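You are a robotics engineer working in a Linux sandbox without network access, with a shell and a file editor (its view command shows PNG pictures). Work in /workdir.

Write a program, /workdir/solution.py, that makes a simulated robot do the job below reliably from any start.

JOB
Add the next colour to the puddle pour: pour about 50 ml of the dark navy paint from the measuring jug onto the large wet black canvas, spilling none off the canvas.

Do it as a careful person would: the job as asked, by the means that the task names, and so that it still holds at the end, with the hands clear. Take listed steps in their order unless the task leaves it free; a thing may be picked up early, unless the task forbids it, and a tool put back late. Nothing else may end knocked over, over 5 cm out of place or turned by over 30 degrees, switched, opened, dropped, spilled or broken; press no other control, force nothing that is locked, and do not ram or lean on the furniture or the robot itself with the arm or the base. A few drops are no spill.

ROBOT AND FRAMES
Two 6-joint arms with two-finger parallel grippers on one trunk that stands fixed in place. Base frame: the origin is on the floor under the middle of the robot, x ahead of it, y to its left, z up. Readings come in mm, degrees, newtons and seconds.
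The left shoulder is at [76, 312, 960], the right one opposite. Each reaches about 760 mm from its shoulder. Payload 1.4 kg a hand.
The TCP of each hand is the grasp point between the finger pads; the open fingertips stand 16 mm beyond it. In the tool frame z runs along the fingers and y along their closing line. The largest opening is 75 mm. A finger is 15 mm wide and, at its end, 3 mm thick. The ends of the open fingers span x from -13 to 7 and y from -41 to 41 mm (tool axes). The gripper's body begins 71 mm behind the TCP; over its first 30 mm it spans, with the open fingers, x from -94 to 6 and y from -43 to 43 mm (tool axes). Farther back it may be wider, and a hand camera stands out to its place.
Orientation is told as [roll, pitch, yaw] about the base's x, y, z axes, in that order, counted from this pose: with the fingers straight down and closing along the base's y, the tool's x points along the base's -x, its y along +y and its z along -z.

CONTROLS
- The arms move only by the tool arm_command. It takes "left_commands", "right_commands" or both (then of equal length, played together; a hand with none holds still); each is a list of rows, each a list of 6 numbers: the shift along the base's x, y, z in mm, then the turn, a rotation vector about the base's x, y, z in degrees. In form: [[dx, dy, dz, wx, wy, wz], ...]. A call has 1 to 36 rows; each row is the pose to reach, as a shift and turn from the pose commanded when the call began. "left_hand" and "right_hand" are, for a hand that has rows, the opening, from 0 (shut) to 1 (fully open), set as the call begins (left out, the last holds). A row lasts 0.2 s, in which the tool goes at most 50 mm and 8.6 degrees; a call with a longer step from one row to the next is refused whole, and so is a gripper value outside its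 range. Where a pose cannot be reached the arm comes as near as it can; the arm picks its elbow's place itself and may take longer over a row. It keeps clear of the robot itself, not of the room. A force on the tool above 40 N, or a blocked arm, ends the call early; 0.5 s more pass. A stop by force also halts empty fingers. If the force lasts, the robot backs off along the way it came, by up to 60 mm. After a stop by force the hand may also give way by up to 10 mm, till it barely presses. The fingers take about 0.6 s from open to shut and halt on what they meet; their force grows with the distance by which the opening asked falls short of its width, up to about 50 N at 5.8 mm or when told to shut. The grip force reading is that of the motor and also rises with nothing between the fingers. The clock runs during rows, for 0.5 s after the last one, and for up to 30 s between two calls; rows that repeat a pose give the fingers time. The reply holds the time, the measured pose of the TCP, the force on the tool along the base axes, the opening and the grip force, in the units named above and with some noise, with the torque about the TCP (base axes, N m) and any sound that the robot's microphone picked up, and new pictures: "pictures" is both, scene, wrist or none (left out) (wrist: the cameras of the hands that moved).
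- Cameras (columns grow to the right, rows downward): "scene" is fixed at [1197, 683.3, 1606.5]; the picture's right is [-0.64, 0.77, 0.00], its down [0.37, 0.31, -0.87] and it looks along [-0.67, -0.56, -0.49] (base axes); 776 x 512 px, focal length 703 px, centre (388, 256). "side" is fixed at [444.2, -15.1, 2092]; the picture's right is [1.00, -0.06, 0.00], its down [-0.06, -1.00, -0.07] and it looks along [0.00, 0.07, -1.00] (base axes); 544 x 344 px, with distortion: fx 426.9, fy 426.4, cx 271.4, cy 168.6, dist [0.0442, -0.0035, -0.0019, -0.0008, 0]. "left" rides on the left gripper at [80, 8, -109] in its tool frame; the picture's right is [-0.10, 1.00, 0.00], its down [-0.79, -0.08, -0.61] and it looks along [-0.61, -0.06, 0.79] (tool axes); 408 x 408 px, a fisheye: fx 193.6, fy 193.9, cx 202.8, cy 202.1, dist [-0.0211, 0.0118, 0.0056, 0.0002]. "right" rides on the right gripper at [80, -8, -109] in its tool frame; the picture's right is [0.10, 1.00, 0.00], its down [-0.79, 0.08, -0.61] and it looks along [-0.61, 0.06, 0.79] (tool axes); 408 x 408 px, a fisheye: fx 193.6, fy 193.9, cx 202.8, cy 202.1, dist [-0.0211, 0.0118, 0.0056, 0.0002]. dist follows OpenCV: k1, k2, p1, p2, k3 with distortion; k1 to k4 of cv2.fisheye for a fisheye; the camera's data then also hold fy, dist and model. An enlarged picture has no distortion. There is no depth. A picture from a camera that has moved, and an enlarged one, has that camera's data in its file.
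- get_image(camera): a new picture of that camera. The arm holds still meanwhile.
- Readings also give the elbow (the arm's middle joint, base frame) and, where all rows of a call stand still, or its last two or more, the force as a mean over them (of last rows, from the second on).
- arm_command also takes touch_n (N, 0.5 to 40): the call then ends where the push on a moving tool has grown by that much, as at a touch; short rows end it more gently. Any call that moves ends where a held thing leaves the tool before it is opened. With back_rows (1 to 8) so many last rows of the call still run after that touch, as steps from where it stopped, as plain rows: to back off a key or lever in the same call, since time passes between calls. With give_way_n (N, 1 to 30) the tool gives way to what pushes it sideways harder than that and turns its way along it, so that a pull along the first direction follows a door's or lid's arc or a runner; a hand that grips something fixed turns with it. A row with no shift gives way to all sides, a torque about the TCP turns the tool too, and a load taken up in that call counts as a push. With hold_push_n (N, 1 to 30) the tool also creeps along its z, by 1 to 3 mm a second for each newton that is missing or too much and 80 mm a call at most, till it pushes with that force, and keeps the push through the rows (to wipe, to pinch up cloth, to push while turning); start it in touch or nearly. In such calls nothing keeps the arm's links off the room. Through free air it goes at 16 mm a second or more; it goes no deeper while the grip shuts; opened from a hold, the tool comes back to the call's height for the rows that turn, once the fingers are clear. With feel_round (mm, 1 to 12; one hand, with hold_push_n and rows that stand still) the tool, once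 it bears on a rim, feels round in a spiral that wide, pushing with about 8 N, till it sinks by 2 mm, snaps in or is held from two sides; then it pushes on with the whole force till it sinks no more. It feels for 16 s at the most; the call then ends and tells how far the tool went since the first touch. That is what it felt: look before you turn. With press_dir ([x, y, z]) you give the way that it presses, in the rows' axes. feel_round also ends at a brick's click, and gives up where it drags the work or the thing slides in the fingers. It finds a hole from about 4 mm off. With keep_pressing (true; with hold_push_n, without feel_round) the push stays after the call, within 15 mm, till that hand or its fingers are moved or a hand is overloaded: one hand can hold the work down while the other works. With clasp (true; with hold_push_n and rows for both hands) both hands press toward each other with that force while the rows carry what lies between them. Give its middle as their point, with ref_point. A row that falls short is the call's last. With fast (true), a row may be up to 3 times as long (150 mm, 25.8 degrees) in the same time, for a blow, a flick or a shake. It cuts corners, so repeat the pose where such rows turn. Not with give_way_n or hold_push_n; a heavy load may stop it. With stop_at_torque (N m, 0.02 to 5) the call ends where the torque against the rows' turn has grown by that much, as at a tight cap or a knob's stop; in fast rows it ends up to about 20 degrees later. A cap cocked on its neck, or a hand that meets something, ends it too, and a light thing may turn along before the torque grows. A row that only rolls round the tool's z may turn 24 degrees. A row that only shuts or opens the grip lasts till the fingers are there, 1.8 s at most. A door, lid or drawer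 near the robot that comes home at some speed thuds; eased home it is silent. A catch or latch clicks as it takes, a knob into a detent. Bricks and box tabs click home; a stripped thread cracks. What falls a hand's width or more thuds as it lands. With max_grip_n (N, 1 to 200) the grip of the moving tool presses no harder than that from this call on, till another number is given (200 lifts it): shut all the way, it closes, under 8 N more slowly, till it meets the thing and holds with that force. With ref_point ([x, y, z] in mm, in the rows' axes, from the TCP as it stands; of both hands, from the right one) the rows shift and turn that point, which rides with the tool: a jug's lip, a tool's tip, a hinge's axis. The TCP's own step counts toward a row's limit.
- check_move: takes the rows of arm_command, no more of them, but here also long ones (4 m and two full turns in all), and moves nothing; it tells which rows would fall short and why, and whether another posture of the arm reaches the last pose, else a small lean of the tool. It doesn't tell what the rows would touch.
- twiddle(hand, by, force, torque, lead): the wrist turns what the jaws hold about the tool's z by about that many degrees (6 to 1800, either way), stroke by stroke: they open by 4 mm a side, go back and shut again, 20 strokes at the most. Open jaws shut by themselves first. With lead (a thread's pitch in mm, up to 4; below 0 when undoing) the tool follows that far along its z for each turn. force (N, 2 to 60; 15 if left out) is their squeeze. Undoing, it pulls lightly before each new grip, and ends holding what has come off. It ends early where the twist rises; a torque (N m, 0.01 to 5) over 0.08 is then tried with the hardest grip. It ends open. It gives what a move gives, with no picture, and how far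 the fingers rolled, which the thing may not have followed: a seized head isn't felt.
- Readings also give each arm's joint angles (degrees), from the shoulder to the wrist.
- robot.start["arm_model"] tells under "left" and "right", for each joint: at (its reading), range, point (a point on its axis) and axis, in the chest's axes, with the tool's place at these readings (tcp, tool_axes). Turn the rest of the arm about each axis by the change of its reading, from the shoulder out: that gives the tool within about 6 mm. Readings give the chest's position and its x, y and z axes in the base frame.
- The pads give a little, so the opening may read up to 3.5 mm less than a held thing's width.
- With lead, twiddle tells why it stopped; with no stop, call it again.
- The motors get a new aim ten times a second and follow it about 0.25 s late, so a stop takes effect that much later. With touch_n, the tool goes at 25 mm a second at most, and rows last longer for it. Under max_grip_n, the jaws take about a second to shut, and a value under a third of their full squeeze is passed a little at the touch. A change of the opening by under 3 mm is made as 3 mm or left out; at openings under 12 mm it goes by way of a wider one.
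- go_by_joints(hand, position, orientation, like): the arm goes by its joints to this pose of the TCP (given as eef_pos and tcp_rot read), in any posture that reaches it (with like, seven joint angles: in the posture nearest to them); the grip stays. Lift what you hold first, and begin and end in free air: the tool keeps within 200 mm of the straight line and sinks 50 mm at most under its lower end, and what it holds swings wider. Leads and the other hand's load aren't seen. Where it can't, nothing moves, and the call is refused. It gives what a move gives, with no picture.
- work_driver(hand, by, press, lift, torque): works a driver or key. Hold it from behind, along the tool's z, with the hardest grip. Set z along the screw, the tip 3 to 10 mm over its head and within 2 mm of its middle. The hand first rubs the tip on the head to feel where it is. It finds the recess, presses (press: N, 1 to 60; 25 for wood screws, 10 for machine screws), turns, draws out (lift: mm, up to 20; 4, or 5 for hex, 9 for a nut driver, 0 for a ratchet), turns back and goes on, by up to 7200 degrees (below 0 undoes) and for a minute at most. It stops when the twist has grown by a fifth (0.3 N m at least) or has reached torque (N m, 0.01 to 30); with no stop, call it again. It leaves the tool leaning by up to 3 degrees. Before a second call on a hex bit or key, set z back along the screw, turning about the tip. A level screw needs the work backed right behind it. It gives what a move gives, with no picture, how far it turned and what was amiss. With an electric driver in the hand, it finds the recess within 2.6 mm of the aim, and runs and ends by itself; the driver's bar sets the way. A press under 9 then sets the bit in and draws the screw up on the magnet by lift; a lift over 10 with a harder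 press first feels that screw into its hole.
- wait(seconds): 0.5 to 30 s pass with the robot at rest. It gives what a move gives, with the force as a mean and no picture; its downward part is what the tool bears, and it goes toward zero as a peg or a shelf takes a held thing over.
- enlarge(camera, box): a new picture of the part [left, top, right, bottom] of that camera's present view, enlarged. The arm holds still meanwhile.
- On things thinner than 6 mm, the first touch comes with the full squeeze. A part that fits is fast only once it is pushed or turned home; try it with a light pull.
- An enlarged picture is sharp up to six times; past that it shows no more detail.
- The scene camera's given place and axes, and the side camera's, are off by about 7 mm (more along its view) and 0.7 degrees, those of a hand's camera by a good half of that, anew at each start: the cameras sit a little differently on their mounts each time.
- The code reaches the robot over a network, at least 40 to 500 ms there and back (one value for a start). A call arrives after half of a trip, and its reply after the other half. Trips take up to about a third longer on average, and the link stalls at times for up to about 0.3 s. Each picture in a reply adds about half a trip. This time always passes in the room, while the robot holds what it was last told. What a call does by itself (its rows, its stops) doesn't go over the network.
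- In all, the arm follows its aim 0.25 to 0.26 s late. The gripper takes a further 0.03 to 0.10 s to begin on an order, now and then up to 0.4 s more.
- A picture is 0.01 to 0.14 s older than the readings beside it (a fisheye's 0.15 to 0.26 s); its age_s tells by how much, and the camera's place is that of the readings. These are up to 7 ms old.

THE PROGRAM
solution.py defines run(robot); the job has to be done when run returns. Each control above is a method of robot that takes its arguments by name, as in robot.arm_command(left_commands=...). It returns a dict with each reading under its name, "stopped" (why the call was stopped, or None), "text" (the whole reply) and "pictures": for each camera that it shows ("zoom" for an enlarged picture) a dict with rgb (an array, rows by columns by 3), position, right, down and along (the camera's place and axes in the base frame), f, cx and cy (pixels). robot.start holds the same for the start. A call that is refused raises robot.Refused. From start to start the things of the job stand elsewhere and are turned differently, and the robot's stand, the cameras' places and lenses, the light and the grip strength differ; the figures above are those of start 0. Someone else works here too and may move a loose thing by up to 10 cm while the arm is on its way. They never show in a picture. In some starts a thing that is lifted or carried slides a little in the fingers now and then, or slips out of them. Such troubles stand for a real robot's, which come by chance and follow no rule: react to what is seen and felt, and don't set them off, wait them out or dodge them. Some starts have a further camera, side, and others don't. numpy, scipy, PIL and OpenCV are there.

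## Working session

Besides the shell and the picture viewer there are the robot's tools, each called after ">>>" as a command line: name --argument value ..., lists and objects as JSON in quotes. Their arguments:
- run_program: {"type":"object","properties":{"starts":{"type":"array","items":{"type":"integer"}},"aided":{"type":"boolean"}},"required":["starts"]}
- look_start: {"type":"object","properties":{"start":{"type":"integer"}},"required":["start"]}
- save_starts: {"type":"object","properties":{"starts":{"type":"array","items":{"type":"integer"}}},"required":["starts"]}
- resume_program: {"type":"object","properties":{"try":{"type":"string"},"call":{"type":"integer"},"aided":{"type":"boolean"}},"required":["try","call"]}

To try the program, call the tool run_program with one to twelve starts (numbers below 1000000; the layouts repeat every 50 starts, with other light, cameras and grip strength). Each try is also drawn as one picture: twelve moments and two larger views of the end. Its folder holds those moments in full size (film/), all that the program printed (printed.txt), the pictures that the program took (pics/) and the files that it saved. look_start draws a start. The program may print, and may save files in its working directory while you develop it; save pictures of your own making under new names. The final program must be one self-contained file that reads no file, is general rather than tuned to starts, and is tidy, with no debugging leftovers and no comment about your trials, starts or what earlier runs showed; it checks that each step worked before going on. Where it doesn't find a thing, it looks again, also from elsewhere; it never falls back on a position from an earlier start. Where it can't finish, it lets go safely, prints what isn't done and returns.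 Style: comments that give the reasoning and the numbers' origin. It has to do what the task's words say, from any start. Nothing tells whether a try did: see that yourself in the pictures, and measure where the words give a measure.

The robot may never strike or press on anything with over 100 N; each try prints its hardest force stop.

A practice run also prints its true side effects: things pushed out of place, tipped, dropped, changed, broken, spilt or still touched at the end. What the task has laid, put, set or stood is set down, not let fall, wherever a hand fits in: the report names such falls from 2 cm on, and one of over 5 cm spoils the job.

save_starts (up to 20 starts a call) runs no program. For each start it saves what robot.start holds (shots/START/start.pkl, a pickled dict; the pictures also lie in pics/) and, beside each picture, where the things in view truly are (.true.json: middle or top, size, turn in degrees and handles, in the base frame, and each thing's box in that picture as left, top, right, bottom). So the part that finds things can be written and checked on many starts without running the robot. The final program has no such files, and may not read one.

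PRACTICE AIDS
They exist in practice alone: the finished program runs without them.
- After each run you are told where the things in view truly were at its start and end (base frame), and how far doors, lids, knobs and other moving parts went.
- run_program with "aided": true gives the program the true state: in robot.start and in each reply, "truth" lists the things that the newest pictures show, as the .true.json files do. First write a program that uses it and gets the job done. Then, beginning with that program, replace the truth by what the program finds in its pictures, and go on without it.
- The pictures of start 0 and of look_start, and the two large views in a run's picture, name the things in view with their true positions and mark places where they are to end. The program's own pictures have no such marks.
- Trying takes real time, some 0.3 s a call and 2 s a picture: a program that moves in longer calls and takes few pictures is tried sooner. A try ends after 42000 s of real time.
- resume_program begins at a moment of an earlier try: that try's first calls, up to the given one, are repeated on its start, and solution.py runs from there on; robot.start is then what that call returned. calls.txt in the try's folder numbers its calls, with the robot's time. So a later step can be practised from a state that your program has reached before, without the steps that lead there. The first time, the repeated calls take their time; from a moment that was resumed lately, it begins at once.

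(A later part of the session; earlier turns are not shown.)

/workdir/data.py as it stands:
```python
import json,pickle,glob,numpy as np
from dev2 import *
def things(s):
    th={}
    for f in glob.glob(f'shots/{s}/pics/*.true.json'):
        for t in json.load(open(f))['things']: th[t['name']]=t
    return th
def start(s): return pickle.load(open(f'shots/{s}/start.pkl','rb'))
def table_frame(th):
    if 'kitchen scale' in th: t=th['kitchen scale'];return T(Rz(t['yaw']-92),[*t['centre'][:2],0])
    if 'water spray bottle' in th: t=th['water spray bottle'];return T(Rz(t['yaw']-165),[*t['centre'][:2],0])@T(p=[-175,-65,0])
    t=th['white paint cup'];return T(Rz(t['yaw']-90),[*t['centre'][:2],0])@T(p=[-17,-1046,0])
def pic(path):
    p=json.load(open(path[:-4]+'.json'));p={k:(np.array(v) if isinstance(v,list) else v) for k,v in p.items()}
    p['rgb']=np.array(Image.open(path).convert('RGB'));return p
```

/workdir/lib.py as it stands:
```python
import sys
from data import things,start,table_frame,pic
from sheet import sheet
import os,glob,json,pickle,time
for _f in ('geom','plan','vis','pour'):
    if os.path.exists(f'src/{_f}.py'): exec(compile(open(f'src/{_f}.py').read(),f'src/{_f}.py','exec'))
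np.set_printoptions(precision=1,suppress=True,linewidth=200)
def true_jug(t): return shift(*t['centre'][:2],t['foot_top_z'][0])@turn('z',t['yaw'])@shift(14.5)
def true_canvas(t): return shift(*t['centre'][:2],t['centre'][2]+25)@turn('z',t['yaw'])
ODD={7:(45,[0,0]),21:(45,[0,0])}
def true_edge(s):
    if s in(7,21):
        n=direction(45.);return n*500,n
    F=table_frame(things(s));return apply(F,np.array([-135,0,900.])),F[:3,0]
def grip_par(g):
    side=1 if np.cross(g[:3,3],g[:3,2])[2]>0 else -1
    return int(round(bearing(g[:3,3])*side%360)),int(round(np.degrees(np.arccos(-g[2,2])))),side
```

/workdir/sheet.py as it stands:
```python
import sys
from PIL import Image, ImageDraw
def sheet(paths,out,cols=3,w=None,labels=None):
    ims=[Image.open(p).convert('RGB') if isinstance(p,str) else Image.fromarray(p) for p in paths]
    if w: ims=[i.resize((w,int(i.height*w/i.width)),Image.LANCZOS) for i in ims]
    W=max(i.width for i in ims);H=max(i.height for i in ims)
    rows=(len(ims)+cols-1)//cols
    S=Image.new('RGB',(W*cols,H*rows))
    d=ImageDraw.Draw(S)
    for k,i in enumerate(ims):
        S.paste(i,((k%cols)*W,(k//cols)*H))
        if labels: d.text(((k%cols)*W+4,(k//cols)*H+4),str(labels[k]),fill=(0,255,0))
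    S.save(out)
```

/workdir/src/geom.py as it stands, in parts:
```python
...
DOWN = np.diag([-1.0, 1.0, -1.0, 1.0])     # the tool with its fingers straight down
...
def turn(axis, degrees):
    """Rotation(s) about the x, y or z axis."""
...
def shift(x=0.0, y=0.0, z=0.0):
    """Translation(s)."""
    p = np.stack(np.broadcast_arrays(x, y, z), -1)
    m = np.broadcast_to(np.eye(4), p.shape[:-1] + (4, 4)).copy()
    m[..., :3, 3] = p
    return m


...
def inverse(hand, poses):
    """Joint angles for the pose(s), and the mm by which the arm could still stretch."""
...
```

>>> run_program --starts '[0,3,8,15,18,24,27,32,42,45,13,7]' --aided true

```text
start 0: the program ran to its end; ended at 109 s after 47 calls; force stops 0; side effects: none; picture: runs/016_start0/film.png
truly, at the start (base frame, mm): measuring jug middle [507.0, -144.0, 962.0], turned 2.0 degrees; large wet canvas middle [599.0, 198.0, 909.0], turned -3.0 degrees; kitchen scale middle [475.0, -450.0, 909.0], turned 92.0 degrees; kitchen scale tare button middle [559.0, -392.0, 919.0], slid to -0.0 (shut 0.0, open 2.0); white paint cup middle [492.0, 596.0, 948.0], turned 90.0 degrees; water spray bottle middle [650.0, -385.0, 1012.0], turned 165.0 degrees; magenta paint cup middle [609.0, 616.0, 947.0], turned 90.0 degrees
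truly, at the end (base frame, mm): measuring jug middle [405.0, -147.0, 962.0], turned 117.0 degrees; large wet canvas middle [599.0, 198.0, 909.0], turned -3.0 degrees; kitchen scale middle [475.0, -450.0, 909.0], turned 92.0 degrees; pouring medium pump middle [458.0, -675.0, 1145.0], slid to -0.0 (shut 0.0, open 22.0); kitchen scale tare button middle [559.0, -392.0, 919.0], slid to -0.0 (shut 0.0, open 2.0); water spray bottle trigger middle [680.0, -393.0, 1080.0], turned to -0.0 degrees (shut 0.0, open 20.0); water spray bottle middle [650.0, -385.0, 1012.0], turned 165.0 degrees; pouring medium jug middle [435.0, -675.0, 1007.0], turned 90.0 degrees; white paint cup middle [492.0, 596.0, 948.0], turned 90.0 degrees
truly, parts that move: kitchen scale tare button slides from 0 (shut) to 2 (open) mm: -0 at the start, -0 to -0 on the way, -0 at the end; water spray bottle trigger turns from 0 (shut) to 20 (open) degrees: -0 at the start, -0 to -0 on the way, -0 at the end; pouring medium pump slides from 0 (shut) to 22 (open) mm: -0 at the start, -0 to -0 on the way, -0 at the end; torch gas knob turns from 0 (shut) to 90 (open) degrees: 0 at the start, 0 to 0 on the way, 0 at the end; rag box flap turns from 0 (shut) to 88 (open) degrees: 0 at the start, 0 to 0 on the way, 0 at the end
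relay err [  1.9 -14.6   0. ] 7.0
end err [ -5. -12.   0.]

start 3: the program ran to its end; ended at 104 s after 48 calls; force stops 0; side effects: none; picture: runs/016_start3/film.png
truly, at the start (base frame, mm): measuring jug middle [590.0, -112.0, 962.0], turned -39.0 degrees; large wet canvas middle [773.0, 253.0, 925.0], turned 1.0 degrees; kitchen scale middle [525.0, -450.0, 909.0], turned 92.0 degrees; kitchen scale tare button middle [609.0, -392.0, 919.0], slid to -0.0 (shut 0.0, open 2.0); white paint cup middle [542.0, 596.0, 948.0], turned 90.0 degrees; water spray bottle middle [700.0, -385.0, 1012.0], turned 165.0 degrees; pouring medium jug middle [485.0, -675.0, 1007.0], turned 90.0 degrees
truly, at the end (base frame, mm): measuring jug middle [575.0, -106.0, 962.0], turned -149.0 degrees; large wet canvas middle [773.0, 253.0, 925.0], turned 1.0 degrees; kitchen scale middle [525.0, -450.0, 909.0], turned 92.0 degrees; pouring medium pump middle [508.0, -675.0, 1145.0], slid to -0.0 (shut 0.0, open 22.0); kitchen scale tare button middle [609.0, -392.0, 919.0], slid to -0.0 (shut 0.0, open 2.0); pouring medium jug middle [485.0, -675.0, 1007.0], turned 90.0 degrees
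truly, parts that move: kitchen scale tare button slides from 0 (shut) to 2 (open) mm: -0 at the start, -0 to -0 on the way, -0 at the end; pouring medium pump slides from 0 (shut) to 22 (open) mm: -0 at the start, -0 to -0 on the way, -0 at the end; water spray bottle trigger turns from 0 (shut) to 20 (open) degrees: -0 at the start, -0 to -0 on the way, -0 at the end; torch gas knob turns from 0 (shut) to 90 (open) degrees: 0 at the start, 0 to 0 on the way, 0 at the end; torch igniter button slides from 0 (shut) to 6 (open) mm: -0 at the start, -0 to -0 on the way, -0 at the end
relay err [4.8 6.5 0. ] -3.0
end err [  4.5 -10.9   0. ]

start 8: the program ran to its end; ended at 131 s after 61 calls; force stops 0; side effects: none; picture: runs/016_start8/film.png
truly, at the start (base frame, mm): measuring jug middle [519.0, -197.0, 962.0], turned -8.0 degrees; large wet canvas middle [765.0, 209.0, 925.0], turned 9.0 degrees; kitchen scale middle [575.0, -450.0, 909.0], turned 92.0 degrees; kitchen scale tare button middle [659.0, -392.0, 919.0], slid to -0.0 (shut 0.0, open 2.0); white paint cup middle [592.0, 596.0, 948.0], turned 90.0 degrees
truly, at the end (base frame, mm): measuring jug middle [532.0, -167.0, 962.0], turned 178.0 degrees; large wet canvas middle [765.0, 209.0, 925.0], turned 9.0 degrees; pouring medium pump middle [558.0, -675.0, 1145.0], slid to -0.0 (shut 0.0, open 22.0); kitchen scale middle [575.0, -450.0, 909.0], turned 92.0 degrees
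truly, parts that move: kitchen scale tare button slides from 0 (shut) to 2 (open) mm: -0 at the start, -0 to -0 on the way, -0 at the end; pouring medium pump slides from 0 (shut) to 22 (open) mm: -0 at the start, -0 to -0 on the way, -0 at the end; water spray bottle trigger turns from 0 (shut) to 20 (open) degrees: -0 at the start, -0 to -0 on the way, -0 at the end; spinner plate turns from 0 (shut) to 360 (open) degrees: -0 at the start, -0 to -0 on the way, -0 at the end; torch gas knob turns from 0 (shut) to 90 (open) degrees: 0 at the start, 0 to 0 on the way, 0 at the end
relay err [-6.1 -7.4  0. ] 5.0
relay err [-1.3 -1.1  0. ] -6.0
end err [-8.4  5.   0. ]

start 15: the program ran to its end; ended at 161 s after 78 calls; force stops 0; side effects: none; picture: runs/016_start15/film.png
truly, at the start (base frame, mm): measuring jug middle [677.0, -178.0, 962.0], turned -70.0 degrees; large wet canvas middle [602.0, 241.0, 925.0], turned -90.0 degrees; kitchen scale middle [525.0, -400.0, 909.0], turned 92.0 degrees; kitchen scale tare button middle [609.0, -342.0, 919.0], slid to -0.0 (shut 0.0, open 2.0); white paint cup middle [542.0, 646.0, 948.0], turned 90.0 degrees; pouring medium jug middle [485.0, -625.0, 1007.0], turned 90.0 degrees; water spray bottle middle [700.0, -335.0, 1012.0], turned 165.0 degrees
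truly, at the end (base frame, mm): measuring jug middle [535.0, -143.0, 962.0], turned -173.0 degrees; large wet canvas middle [602.0, 241.0, 925.0], turned -90.0 degrees; pouring medium pump middle [508.0, -625.0, 1145.0], slid to -0.0 (shut 0.0, open 22.0); kitchen scale middle [525.0, -400.0, 909.0], turned 92.0 degrees; pouring medium jug middle [485.0, -625.0, 1007.0], turned 90.0 degrees
truly, parts that move: kitchen scale tare button slides from 0 (shut) to 2 (open) mm: -0 at the start, -0 to -0 on the way, -0 at the end; water spray bottle trigger turns from 0 (shut) to 20 (open) degrees: -0 at the start, -0 to -0 on the way, -0 at the end; spinner plate turns from 0 (shut) to 360 (open) degrees: -0 at the start, -0 to -0 on the way, -0 at the end; pouring medium pump slides from 0 (shut) to 22 (open) mm: -0 at the start, -0 to -0 on the way, -0 at the end; torch gas knob turns from 0 (shut) to 90 (open) degrees: 0 at the start, 0 to 0 on the way, 0 at the end
relay err [170.8 -26.9   0. ] 59.0
relay err [152.8 -26.3   0. ] 52.0
relay err [32.4 14.3  0. ] -6.0
end err [-1.3 13.7  0. ]

start 18: the program ran to its end; ended at 101 s after 44 calls; force stops 0; side effects: none; picture: runs/016_start18/film.png
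truly, at the start (base frame, mm): measuring jug middle [440.0, -505.0, 962.0], turned -173.0 degrees; large wet canvas middle [670.0, -107.0, 925.0], turned -9.0 degrees; white paint cup middle [442.0, 246.0, 948.0], turned 90.0 degrees; magenta-dipped stirring stick middle [564.0, 283.0, 971.0], turned 75.0 degrees; magenta paint cup middle [559.0, 266.0, 947.0], turned 90.0 degrees; copper-dipped stirring stick middle [625.0, 233.0, 901.0], turned -174.0 degrees; kitchen scale middle [425.0, -800.0, 909.0], turned 92.0 degrees; gold paint cup middle [731.0, 266.0, 948.0], turned 90.0 degrees; gold-dipped stirring stick middle [743.0, 253.0, 971.0], turned -48.0 degrees; water spray bottle middle [600.0, -735.0, 1012.0], turned 165.0 degrees
truly, at the end (base frame, mm): measuring jug middle [426.0, -519.0, 962.0], turned 103.0 degrees; large wet canvas middle [670.0, -107.0, 925.0], turned -9.0 degrees; white paint cup middle [442.0, 246.0, 948.0], turned 90.0 degrees; magenta-dipped stirring stick middle [564.0, 283.0, 971.0], turned 75.0 degrees; magenta paint cup middle [559.0, 266.0, 947.0], turned 90.0 degrees
truly, parts that move: water spray bottle trigger turns from 0 (shut) to 20 (open) degrees: -0 at the start, -0 to -0 on the way, -0 at the end; kitchen scale tare button slides from 0 (shut) to 2 (open) mm: -0 at the start, -0 to -0 on the way, -0 at the end; rag box flap turns from 0 (shut) to 88 (open) degrees: 0 at the start, 0 to 0 on the way, 0 at the end
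relay err [1.1 3.2 0. ] -5.0
end err [-4.  -1.3  0. ]

start 24: the program ran to its end; ended at 109 s after 47 calls; force stops 0; side effects: none; picture: runs/016_start24/film.png
truly, at the start (base frame, mm): measuring jug middle [655.0, -169.0, 962.0], turned -80.0 degrees; large wet canvas middle [780.0, 280.0, 925.0], turned -163.0 degrees; kitchen scale middle [625.0, -400.0, 909.0], turned 92.0 degrees; kitchen scale tare button middle [709.0, -342.0, 919.0], slid to -0.0 (shut 0.0, open 2.0); pouring medium jug middle [585.0, -625.0, 1007.0], turned 90.0 degrees; water spray bottle middle [800.0, -335.0, 1012.0], turned 165.0 degrees
truly, at the end (base frame, mm): measuring jug middle [582.0, -127.0, 962.0], turned -166.0 degrees; large wet canvas middle [780.0, 280.0, 925.0], turned -163.0 degrees; pouring medium pump middle [608.0, -625.0, 1145.0], slid to -0.0 (shut 0.0, open 22.0)
truly, parts that move: kitchen scale tare button slides from 0 (shut) to 2 (open) mm: -0 at the start, -0 to -0 on the way, -0 at the end; pouring medium pump slides from 0 (shut) to 22 (open) mm: -0 at the start, -0 to -0 on the way, -0 at the end; water spray bottle trigger turns from 0 (shut) to 20 (open) degrees: -0 at the start, -0 to -0 on the way, -0 at the end; torch gas knob turns from 0 (shut) to 90 (open) degrees: 0 at the start, 0 to 0 on the way, 0 at the end
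relay err [-3.1  6.   0. ] -10.0
end err [-2.5 -1.3  0. ]

start 27: the program ran to its end; ended at 68 s after 30 calls; force stops 0; side effects: none; picture: runs/016_start27/film.png
truly, at the start (base frame, mm): measuring jug middle [582.0, -215.0, 962.0], turned 160.0 degrees; large wet canvas middle [741.0, 201.0, 909.0], turned -175.0 degrees; kitchen scale middle [625.0, -500.0, 909.0], turned 92.0 degrees; kitchen scale tare button middle [709.0, -442.0, 919.0], slid to -0.0 (shut 0.0, open 2.0); white paint cup middle [642.0, 546.0, 948.0], turned 90.0 degrees; water spray bottle middle [800.0, -435.0, 1012.0], turned 165.0 degrees
truly, at the end (base frame, mm): measuring jug middle [581.0, -218.0, 962.0], turned 164.0 degrees; large wet canvas middle [741.0, 201.0, 909.0], turned -175.0 degrees
truly, parts that move: kitchen scale tare button slides from 0 (shut) to 2 (open) mm: -0 at the start, -0 to -0 on the way, -0 at the end; water spray bottle trigger turns from 0 (shut) to 20 (open) degrees: -0 at the start, -0 to -0 on the way, -0 at the end
end err [-1.3 -4.   0. ]

start 32: the program ran to its end; ended at 102 s after 44 calls; force stops 0; side effects: none; picture: runs/016_start32/film.png
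truly, at the start (base frame, mm): measuring jug middle [186.0, -542.0, 962.0], turned -34.0 degrees; large wet canvas middle [729.0, -469.0, 925.0], turned -136.0 degrees; white paint cup middle [805.0, -33.0, 948.0], turned 45.0 degrees
truly, at the end (base frame, mm): measuring jug middle [187.0, -569.0, 962.0], turned 41.0 degrees; large wet canvas middle [729.0, -469.0, 925.0], turned -136.0 degrees
truly, parts that move: kitchen scale tare button slides from 0 (shut) to 2 (open) mm: -0 at the start, -0 to -0 on the way, -0 at the end; water spray bottle trigger turns from 0 (shut) to 20 (open) degrees: -0 at the start, -0 to -0 on the way, -0 at the end; pouring medium pump slides from 0 (shut) to 22 (open) mm: -0 at the start, -0 to -0 on the way, -0 at the end; spinner plate turns from 0 (shut) to 360 (open) degrees: -0 at the start, -0 to -0 on the way, -0 at the end
relay err [-10.9  -3.    0. ] 3.0
end err [-1.2  5.6  0. ]

start 42: the program ran to its end; ended at 127 s after 47 calls; force stops 0; side effects: none; picture: runs/016_start42/film.png
truly, at the start (base frame, mm): measuring jug middle [529.0, -155.0, 962.0], turned 7.0 degrees; large wet canvas middle [760.0, 273.0, 925.0], turned -3.0 degrees; kitchen scale middle [475.0, -450.0, 909.0], turned 92.0 degrees; kitchen scale tare button middle [559.0, -392.0, 919.0], slid to -0.0 (shut 0.0, open 2.0); water spray bottle middle [650.0, -385.0, 1012.0], turned 165.0 degrees; white paint cup middle [492.0, 596.0, 948.0], turned 90.0 degrees
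truly, at the end (base frame, mm): measuring jug middle [448.0, -78.0, 962.0], turned 128.0 degrees; large wet canvas middle [760.0, 273.0, 925.0], turned -3.0 degrees; kitchen scale middle [475.0, -450.0, 909.0], turned 92.0 degrees; pouring medium pump middle [458.0, -675.0, 1145.0], slid to -0.0 (shut 0.0, open 22.0); kitchen scale tare button middle [559.0, -392.0, 919.0], slid to -0.0 (shut 0.0, open 2.0); water spray bottle trigger middle [680.0, -393.0, 1080.0], turned to -0.0 degrees (shut 0.0, open 20.0); water spray bottle middle [650.0, -385.0, 1012.0], turned 165.0 degrees; pouring medium jug middle [435.0, -675.0, 1007.0], turned 90.0 degrees; white paint cup middle [492.0, 596.0, 948.0], turned 90.0 degrees
truly, parts that move: kitchen scale tare button slides from 0 (shut) to 2 (open) mm: -0 at the start, -0 to -0 on the way, -0 at the end; water spray bottle trigger turns from 0 (shut) to 20 (open) degrees: -0 at the start, -0 to -0 on the way, -0 at the end; pouring medium pump slides from 0 (shut) to 22 (open) mm: -0 at the start, -0 to -0 on the way, -0 at the end; torch gas knob turns from 0 (shut) to 90 (open) degrees: 0 at the start, 0 to 0 on the way, 0 at the end; torch igniter button slides from 0 (shut) to 6 (open) mm: -0 at the start, -0 to -0 on the way, -0 at the end; rag box flap turns from 0 (shut) to 88 (open) degrees: 0 at the start, 0 to 0 on the way, 0 at the end
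relay err [ 3.9 -6.   0. ] -8.0
end err [-0.2 -3.3  0. ]

start 45: the program ran to its end; ended at 107 s after 48 calls; force stops 0; side effects: none; picture: runs/016_start45/film.png
truly, at the start (base frame, mm): measuring jug middle [600.0, -239.0, 962.0], turned -66.0 degrees; large wet canvas middle [777.0, 236.0, 925.0], turned 90.0 degrees; kitchen scale middle [625.0, -450.0, 909.0], turned 92.0 degrees; white paint cup middle [642.0, 596.0, 948.0], turned 90.0 degrees; water spray bottle middle [800.0, -385.0, 1012.0], turned 165.0 degrees; pouring medium jug middle [585.0, -675.0, 1007.0], turned 90.0 degrees
truly, at the end (base frame, mm): measuring jug middle [565.0, -110.0, 962.0], turned -155.0 degrees; large wet canvas middle [778.0, 243.0, 925.0], turned 89.0 degrees
truly, parts that move: kitchen scale tare button slides from 0 (shut) to 2 (open) mm: -0 at the start, -0 to -0 on the way, -0 at the end; water spray bottle trigger turns from 0 (shut) to 20 (open) degrees: -0 at the start, -0 to -0 on the way, -0 at the end; pouring medium pump slides from 0 (shut) to 22 (open) mm: -0 at the start, -0 to -0 on the way, -0 at the end; torch gas knob turns from 0 (shut) to 90 (open) degrees: 0 at the start, 0 to 0 on the way, 0 at the end
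relay err [-5.   6.1  0. ] -5.0
end err [-1. 34.  0.]

start 13: the program ran to its end; ended at 74 s after 33 calls; force stops 0; side effects: none; picture: runs/016_start13/film.png
truly, at the start (base frame, mm): measuring jug middle [511.0, -189.0, 962.0], turned -162.0 degrees; large wet canvas middle [694.0, 198.0, 925.0], turned 170.0 degrees; kitchen scale middle [575.0, -450.0, 909.0], turned 92.0 degrees; kitchen scale tare button middle [659.0, -392.0, 919.0], slid to -0.0 (shut 0.0, open 2.0); white paint cup middle [592.0, 596.0, 948.0], turned 90.0 degrees
truly, at the end (base frame, mm): measuring jug middle [503.0, -187.0, 962.0], turned -177.0 degrees; large wet canvas middle [694.0, 198.0, 925.0], turned 170.0 degrees; pouring medium pump middle [558.0, -675.0, 1145.0], slid to -0.0 (shut 0.0, open 22.0); kitchen scale middle [575.0, -450.0, 909.0], turned 92.0 degrees
truly, parts that move: kitchen scale tare button slides from 0 (shut) to 2 (open) mm: -0 at the start, -0 to -0 on the way, -0 at the end; pouring medium pump slides from 0 (shut) to 22 (open) mm: -0 at the start, -0 to -0 on the way, -0 at the end; water spray bottle trigger turns from 0 (shut) to 20 (open) degrees: -0 at the start, -0 to -0 on the way, -0 at the end
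end err [-8.7  5.7  0. ]

start 7: the program ran to its end; ended at 127 s after 44 calls; force stops 0; side effects: none; picture: runs/016_start7/film.png
truly, at the start (base frame, mm): measuring jug middle [618.0, 327.0, 962.0], turned 52.0 degrees; large wet canvas middle [410.0, 725.0, 925.0], turned 37.0 degrees
truly, at the end (base frame, mm): measuring jug middle [548.0, 423.0, 962.0], turned -62.0 degrees; large wet canvas middle [410.0, 725.0, 925.0], turned 37.0 degrees
truly, parts that move: water spray bottle trigger turns from 0 (shut) to 20 (open) degrees: -0 at the start, -0 to -0 on the way, -0 at the end; kitchen scale tare button slides from 0 (shut) to 2 (open) mm: -0 at the start, -0 to -0 on the way, -0 at the end; spinner plate turns from 0 (shut) to 360 (open) degrees: -0 at the start, -0 to -0 on the way, -0 at the end; rag box flap turns from 0 (shut) to 88 (open) degrees: 0 at the start, 0 to 0 on the way, 0 at the end; torch gas knob turns from 0 (shut) to 90 (open) degrees: 0 at the start, 0 to 0 on the way, 0 at the end
relay err [-4.1  1.8  0. ] -2.0
end err [ 4. -2.  0.]
```

```bash
cd /workdir && cat >> lib.py <<'E'
def load(run):
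    out=[]
    with open(f'runs/{run}/log.pkl','rb') as f:
        while True:
            try: out.append(pickle.load(f))
            except EOFError: return out
def dec(p): return dict(p,rgb=cv2.imdecode(np.frombuffer(p['rgb'],'u1'),1))
def tr(e,name='measuring jug'):
    for t in e['r'].get('truth',[]):
        if t['name']==name: return t
def rp(r,h):
    a=r[h+'_tcp_rot'];return shift(*r[h+'_eef_pos'])@turn('z',a[2])@turn('y',a[1])@turn('x',a[0])@DOWN
E
cat > show.py <<'E'
from lib import *
L=load(sys.argv[1]);a,b=(int(sys.argv[2]),int(sys.argv[3])) if len(sys.argv)>2 else (0,9999)
for i,e in enumerate(L):
    if not a<=i<=b: continue
    if e['name']=='note': print(i,'NOTE',{k:v for k,v in e.items() if k!='name' and np.size(v)<9});continue
    if e['name']!='arm_command': continue
    h='left' if 'left_commands' in e['kw'] else 'right';r=e['r'];P=rp(r,h);A=e['arms'][h]['aim'];t=tr(e)
    print(i,e['tag'] or '/'.join(e['stack'][-3:][::-1]),h[0],'t%.0f'%r['clock'],'dt%.0f'%e['dt'],P[:3,3].round().astype(int),'e',(P[:3,3]-A[:3,3]).round().astype(int),'st%d'%inverse(h,P)[1],'F%d'%np.linalg.norm(r[h+'_contact_force']),'w',r[h+'_gripper_width'],'g%d'%r[h+'_grip_force'],t and ([int(x) for x in t['centre']],int(t['yaw']),t['tilt'],int(t['foot_top_z'][0])) or '',r['stopped'] or '',[k+str(r[k]) for k in r if 'sound' in k or 'heard' in k] or '')
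E
python show.py 016_start15 8 52; echo; python show.py 016_start45 22 50
```

```text
8 A r t13 dt2 [ 524 -220 1161] e [-5 -2  7] st9 F2 w 75.0 g0 ([677, -178, 962], -70, 0, 900)  
10 B r t16 dt2 [ 591 -163 1126] e [-3  1  5] st9 F5 w 75.0 g0 ([677, -178, 962], -70, 0, 900)  
12 C r t18 dt2 [ 632 -156 1071] e [-3 -2 10] st13 F2 w 33.6 g0 ([677, -178, 962], -70, 0, 900)  
13 down r t20 dt2 [ 636 -155 1000] e [ 2  0 -2] st41 F7 w 33.6 g0 ([677, -178, 962], -70, 0, 900)  
14 shut r t22 dt26 [ 641 -157 1004] e [ 7 -3  2] st41 F6 w 6.7 g56 ([677, -188, 965], -83, 2, 898)  
15 lift r t24 dt24 [ 646 -154 1068] e [12  0 27] st24 F5 w 0.0 g42 ([661, -180, 962], -91, 0, 900) stopped in row 9 (right hand): the held thing left the tool; the commanded pose is now the measured one 
16 lift r t27 dt2 [ 648 -152 1085] e [14  3 44] st21 F1 w 0.0 g43 ([661, -180, 962], -91, 0, 900)  
17 carry r t32 dt4 [ 520 -122 1068] e [ 2 -8 27] st54 F4 w 0.0 g43 ([661, -180, 962], -91, 0, 900)  
18 put r t35 dt2 [ 522 -120 1032] e [ 4 -5 30] st72 F1 w 0.0 g42 ([661, -180, 962], -91, 0, 900)  
19 put r t36 dt1 [ 516 -113  998] e [-2  1 -4] st76 F3 w 0.0 g43 ([661, -180, 962], -91, 0, 900)  
20 put r t38 dt1 [ 516 -113  998] e [-2  1 -4] st76 F6 w 4.0 g0 ([661, -180, 962], -91, 0, 900)  
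21 put r t38 dt1 [ 518 -113  999] e [ 0  2 -3] st77 F1 w 33.9 g0 ([661, -180, 962], -91, 0, 900)  
22 put r t40 dt2 [ 517 -114 1098] e [-2  0  2] st22 F14 w 33.9 g0 ([661, -180, 962], -91, 0, 900)  
23 A r t43 dt2 [ 531 -215 1149] e [ 3  2 -6] st9 F7 w 75.0 g0 ([661, -180, 962], -91, 0, 900)  
25 B r t45 dt2 [ 586 -159 1126] e [-1 -3  5] st7 F12 w 75.0 g0 ([661, -180, 962], -91, 0, 900)  
27 C r t47 dt2 [ 622 -149 1072] e [-1 -2 11] st17 F2 w 33.9 g0 ([661, -180, 962], -91, 0, 900)  
28 down r t49 dt1 [ 624 -148  996] e [ 1 -1 -6] st47 F8 w 33.9 g0 ([661, -180, 962], -91, 0, 900)  
29 shut r t51 dt3 [ 630 -151 1000] e [ 6 -4 -2] st47 F4 w 7.7 g56 ([660, -189, 965], -103, 3, 898)  
30 lift r t53 dt3 [ 637 -144 1073] e [14  3 32] st27 F1 w 0.0 g42 ([650, -183, 962], -108, 0, 900) stopped in row 9 (right hand): the held thing left the tool; the commanded pose is now the measured one 
31 lift r t56 dt2 [ 638 -146 1077] e [15  1 36] st27 F2 w 0.0 g42 ([650, -183, 962], -108, 0, 900)  
32 carry r t61 dt4 [ 526 -128 1066] e [ 2 -9 25] st27 F7 w 0.0 g43 ([650, -183, 962], -108, 0, 900)  
33 put r t64 dt2 [ 529 -126 1020] e [ 5 -7 18] st46 F5 w 0.0 g42 ([650, -183, 962], -108, 0, 900)  
34 put r t66 dt1 [ 523 -118  997] e [-1  1 -5] st50 F2 w 0.0 g42 ([650, -183, 962], -108, 0, 900)  
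35 put r t66 dt1 [ 523 -118  999] e [-1  1 -3] st49 F6 w 4.0 g0 ([650, -183, 962], -108, 0, 900)  
36 put r t68 dt1 [ 524 -119 1001] e [ 0  0 -1] st49 F3 w 33.9 g0 ([650, -183, 962], -108, 0, 900)  
37 put r t69 dt1 [ 507 -126 1089] e [ 3  1 -7] st8 F3 w 33.9 g0 ([650, -183, 962], -108, 0, 900)  
38 A r t72 dt2 [ 523 -217 1149] e [ 2  2 -6] st13 F8 w 75.0 g0 ([650, -183, 962], -108, 0, 900)  
40 B r t74 dt2 [ 593 -151 1123] e [-2 -2  2] st9 F11 w 75.0 g0 ([650, -183, 962], -108, 0, 900)  
42 C r t76 dt2 [ 623 -142 1070] e [ 0 -1  8] st21 F1 w 33.8 g0 ([650, -183, 962], -108, 0, 900)  
43 down r t78 dt1 [ 625 -141  998] e [ 2 -1 -4] st52 F7 w 33.8 g0 ([650, -183, 962], -108, 0, 900)  
44 shut r t80 dt27 [ 630 -147 1003] e [ 6 -6  1] st52 F5 w 7.0 g56 ([649, -192, 966], -116, 3, 898)  
45 lift r t82 dt4 [ 621 -143 1035] e [-3 -3 -6] st36 F11 w 6.9 g55 ([638, -185, 994], -115, 4, 924)  
46 carry r t87 dt4 [ 545 -128 1056] e [24 -7 15] st40 F1 w 0.0 g42 ([546, -162, 962], -152, 0, 900) stopped in row 18 (right hand): the held thing left the tool; the commanded pose is now the measured one 
47 carry r t90 dt2 [ 523 -130 1064] e [ 2 -9 23] st31 F2 w 0.0 g43 ([546, -162, 962], -152, 0, 900)  
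48 put r t92 dt2 [ 525 -127 1021] e [ 5 -6 19] st51 F7 w 0.0 g42 ([546, -162, 962], -152, 0, 900)  
49 put r t94 dt2 [ 526 -123 1019] e [ 6 -2 17] st52 F7 w 0.0 g43 ([545, -161, 963], -153, 1, 899)  
50 put r t95 dt1 [ 527 -124 1018] e [ 6 -3 16] st52 F3 w 3.8 g0 ([543, -160, 963], -156, 1, 899)  
51 put r t96 dt1 [ 526 -125 1018] e [ 5 -4 16] st52 F3 w 33.8 g0 ([535, -155, 964], -169, 2, 898)  
52 put r t98 dt1 [ 506 -128 1088] e [ 1 -1 -8] st10 F2 w 33.9 g0 ([536, -155, 962], -166, 0, 900)  

22 A r t42 dt2 [ 434 -187 1155] e [3 0 0] st57 F1 w 75.0 g0 ([566, -144, 962], -155, 0, 900)  
24 park/swing/follow r t45 dt2 [ 305 -343 1236] e [ 3 -1  3] st63 F3 w 75.0 g0 ([566, -144, 962], -155, 0, 900)  
25 A l t49 dt3 [ 408  -18 1158] e [-3  3  3] st11 F8 w 75.0 g0 ([566, -144, 962], -155, 0, 900)  
27 B l t51 dt2 [ 539  -71 1125] e [-4  0  4] st9 F11 w 75.0 g0 ([566, -144, 962], -155, 0, 900)  
29 C l t53 dt2 [ 567  -93 1067] e [-5  0  6] st12 F7 w 34.0 g0 ([566, -144, 962], -155, 0, 900)  
30 down l t56 dt2 [ 574  -97 1004] e [ 2 -4  2] st37 F7 w 34.0 g0 ([565, -143, 962], -155, 0, 900)  
31 shut l t57 dt2 [ 575  -97 1007] e [ 2 -4  5] st39 F5 w 9.8 g49 ([556, -149, 965], -167, 3, 898)  
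32 lift l t61 dt9 [ 564  -88 1100] e [ 5 -6  6] st9 F5 w 9.6 g0 ([569, -115, 965], -158, 3, 898)  
33 carry l t61 dt19 [ 565  -90 1123] e [-122 -505   34] st9 F3 w 0.0 g37 ([570, -111, 962], -148, 0, 900) stopped in row 1 (left hand): the held thing left the tool; the commanded pose is now the measured one 
34 carry l t69 dt8 [ 693  410 1146] e [ 5 -4 58] st9 F8 w 0.0 g37 ([570, -111, 962], -148, 0, 900)  
35 watch r t72 dt3 [ 288  -95 1269] e [ 4 -1  2] st27 F7 w 75.0 g0 ([570, -111, 962], -148, 0, 900)  
37 tilt l t78 dt5 [ 750  420 1189] e [-3  1 66] st22 F8 w 0.0 g37 ([570, -111, 962], -148, 0, 900)  
40 back l t84 dt4 [ 697  411 1134] e [10 -3 45] st8 F3 w 0.0 g36 ([570, -111, 962], -148, 0, 900)  
41 back r t88 dt3 [ 306 -344 1235] e [ 4 -1  2] st63 F7 w 75.0 g0 ([570, -111, 962], -148, 0, 900)  
42 carry l t94 dt5 [ 564  -86 1154] e [ 6 -4 60] st7 F7 w 0.0 g36 ([570, -111, 962], -148, 0, 900)  
43 put l t97 dt2 [ 583 -104 1053] e [ 11 -11  51] st35 F7 w 0.0 g37 ([570, -111, 962], -148, 0, 900)  
44 put l t99 dt1 [ 572  -94 1013] e [ 0 -1 11] st38 F4 w 0.0 g37 ([570, -111, 962], -148, 0, 900)  
45 put l t100 dt1 [ 573  -95 1014] e [ 1 -2 12] st37 F3 w 4.0 g0 ([568, -111, 962], -150, 0, 900)  
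46 put l t101 dt1 [ 572 -103 1018] e [ -1 -10  16] st38 F2 w 33.8 g0 ([565, -110, 962], -155, 0, 900)  
47 put l t103 dt2 [ 559  -84 1084] e [  1  -3 -12] st10 F6 w 34.0 g0 ([565, -110, 962], -155, 0, 900)  
48 put l t107 dt3 [ 304  342 1235] e [2 0 2] st64 F3 w 75.0 g0 ([565, -110, 962], -155, 0, 900)  
```

```bash
cd /workdir; ls; cat mk.sh
```

```text
__pycache__
data.py
dev.py
dev2.py
e1.py
e2.py
e3.py
e4.py
e5.py
e6.py
e7.py
e8.py
e9.py
fake.py
k0.py
kin.py
lib.py
mk.sh
p0.py
pics
runs
sag.py
sheet.py
shots
show.py
solution.py
src
start0
summ.py
t1.py
t2.py
t3.py
t4.py
t5.py
t6.py
v
#!/bin/bash
cat "$@" | grep -v -E '^from (kin|dev|vis) import' > solution.py
python -m py_compile solution.py
```

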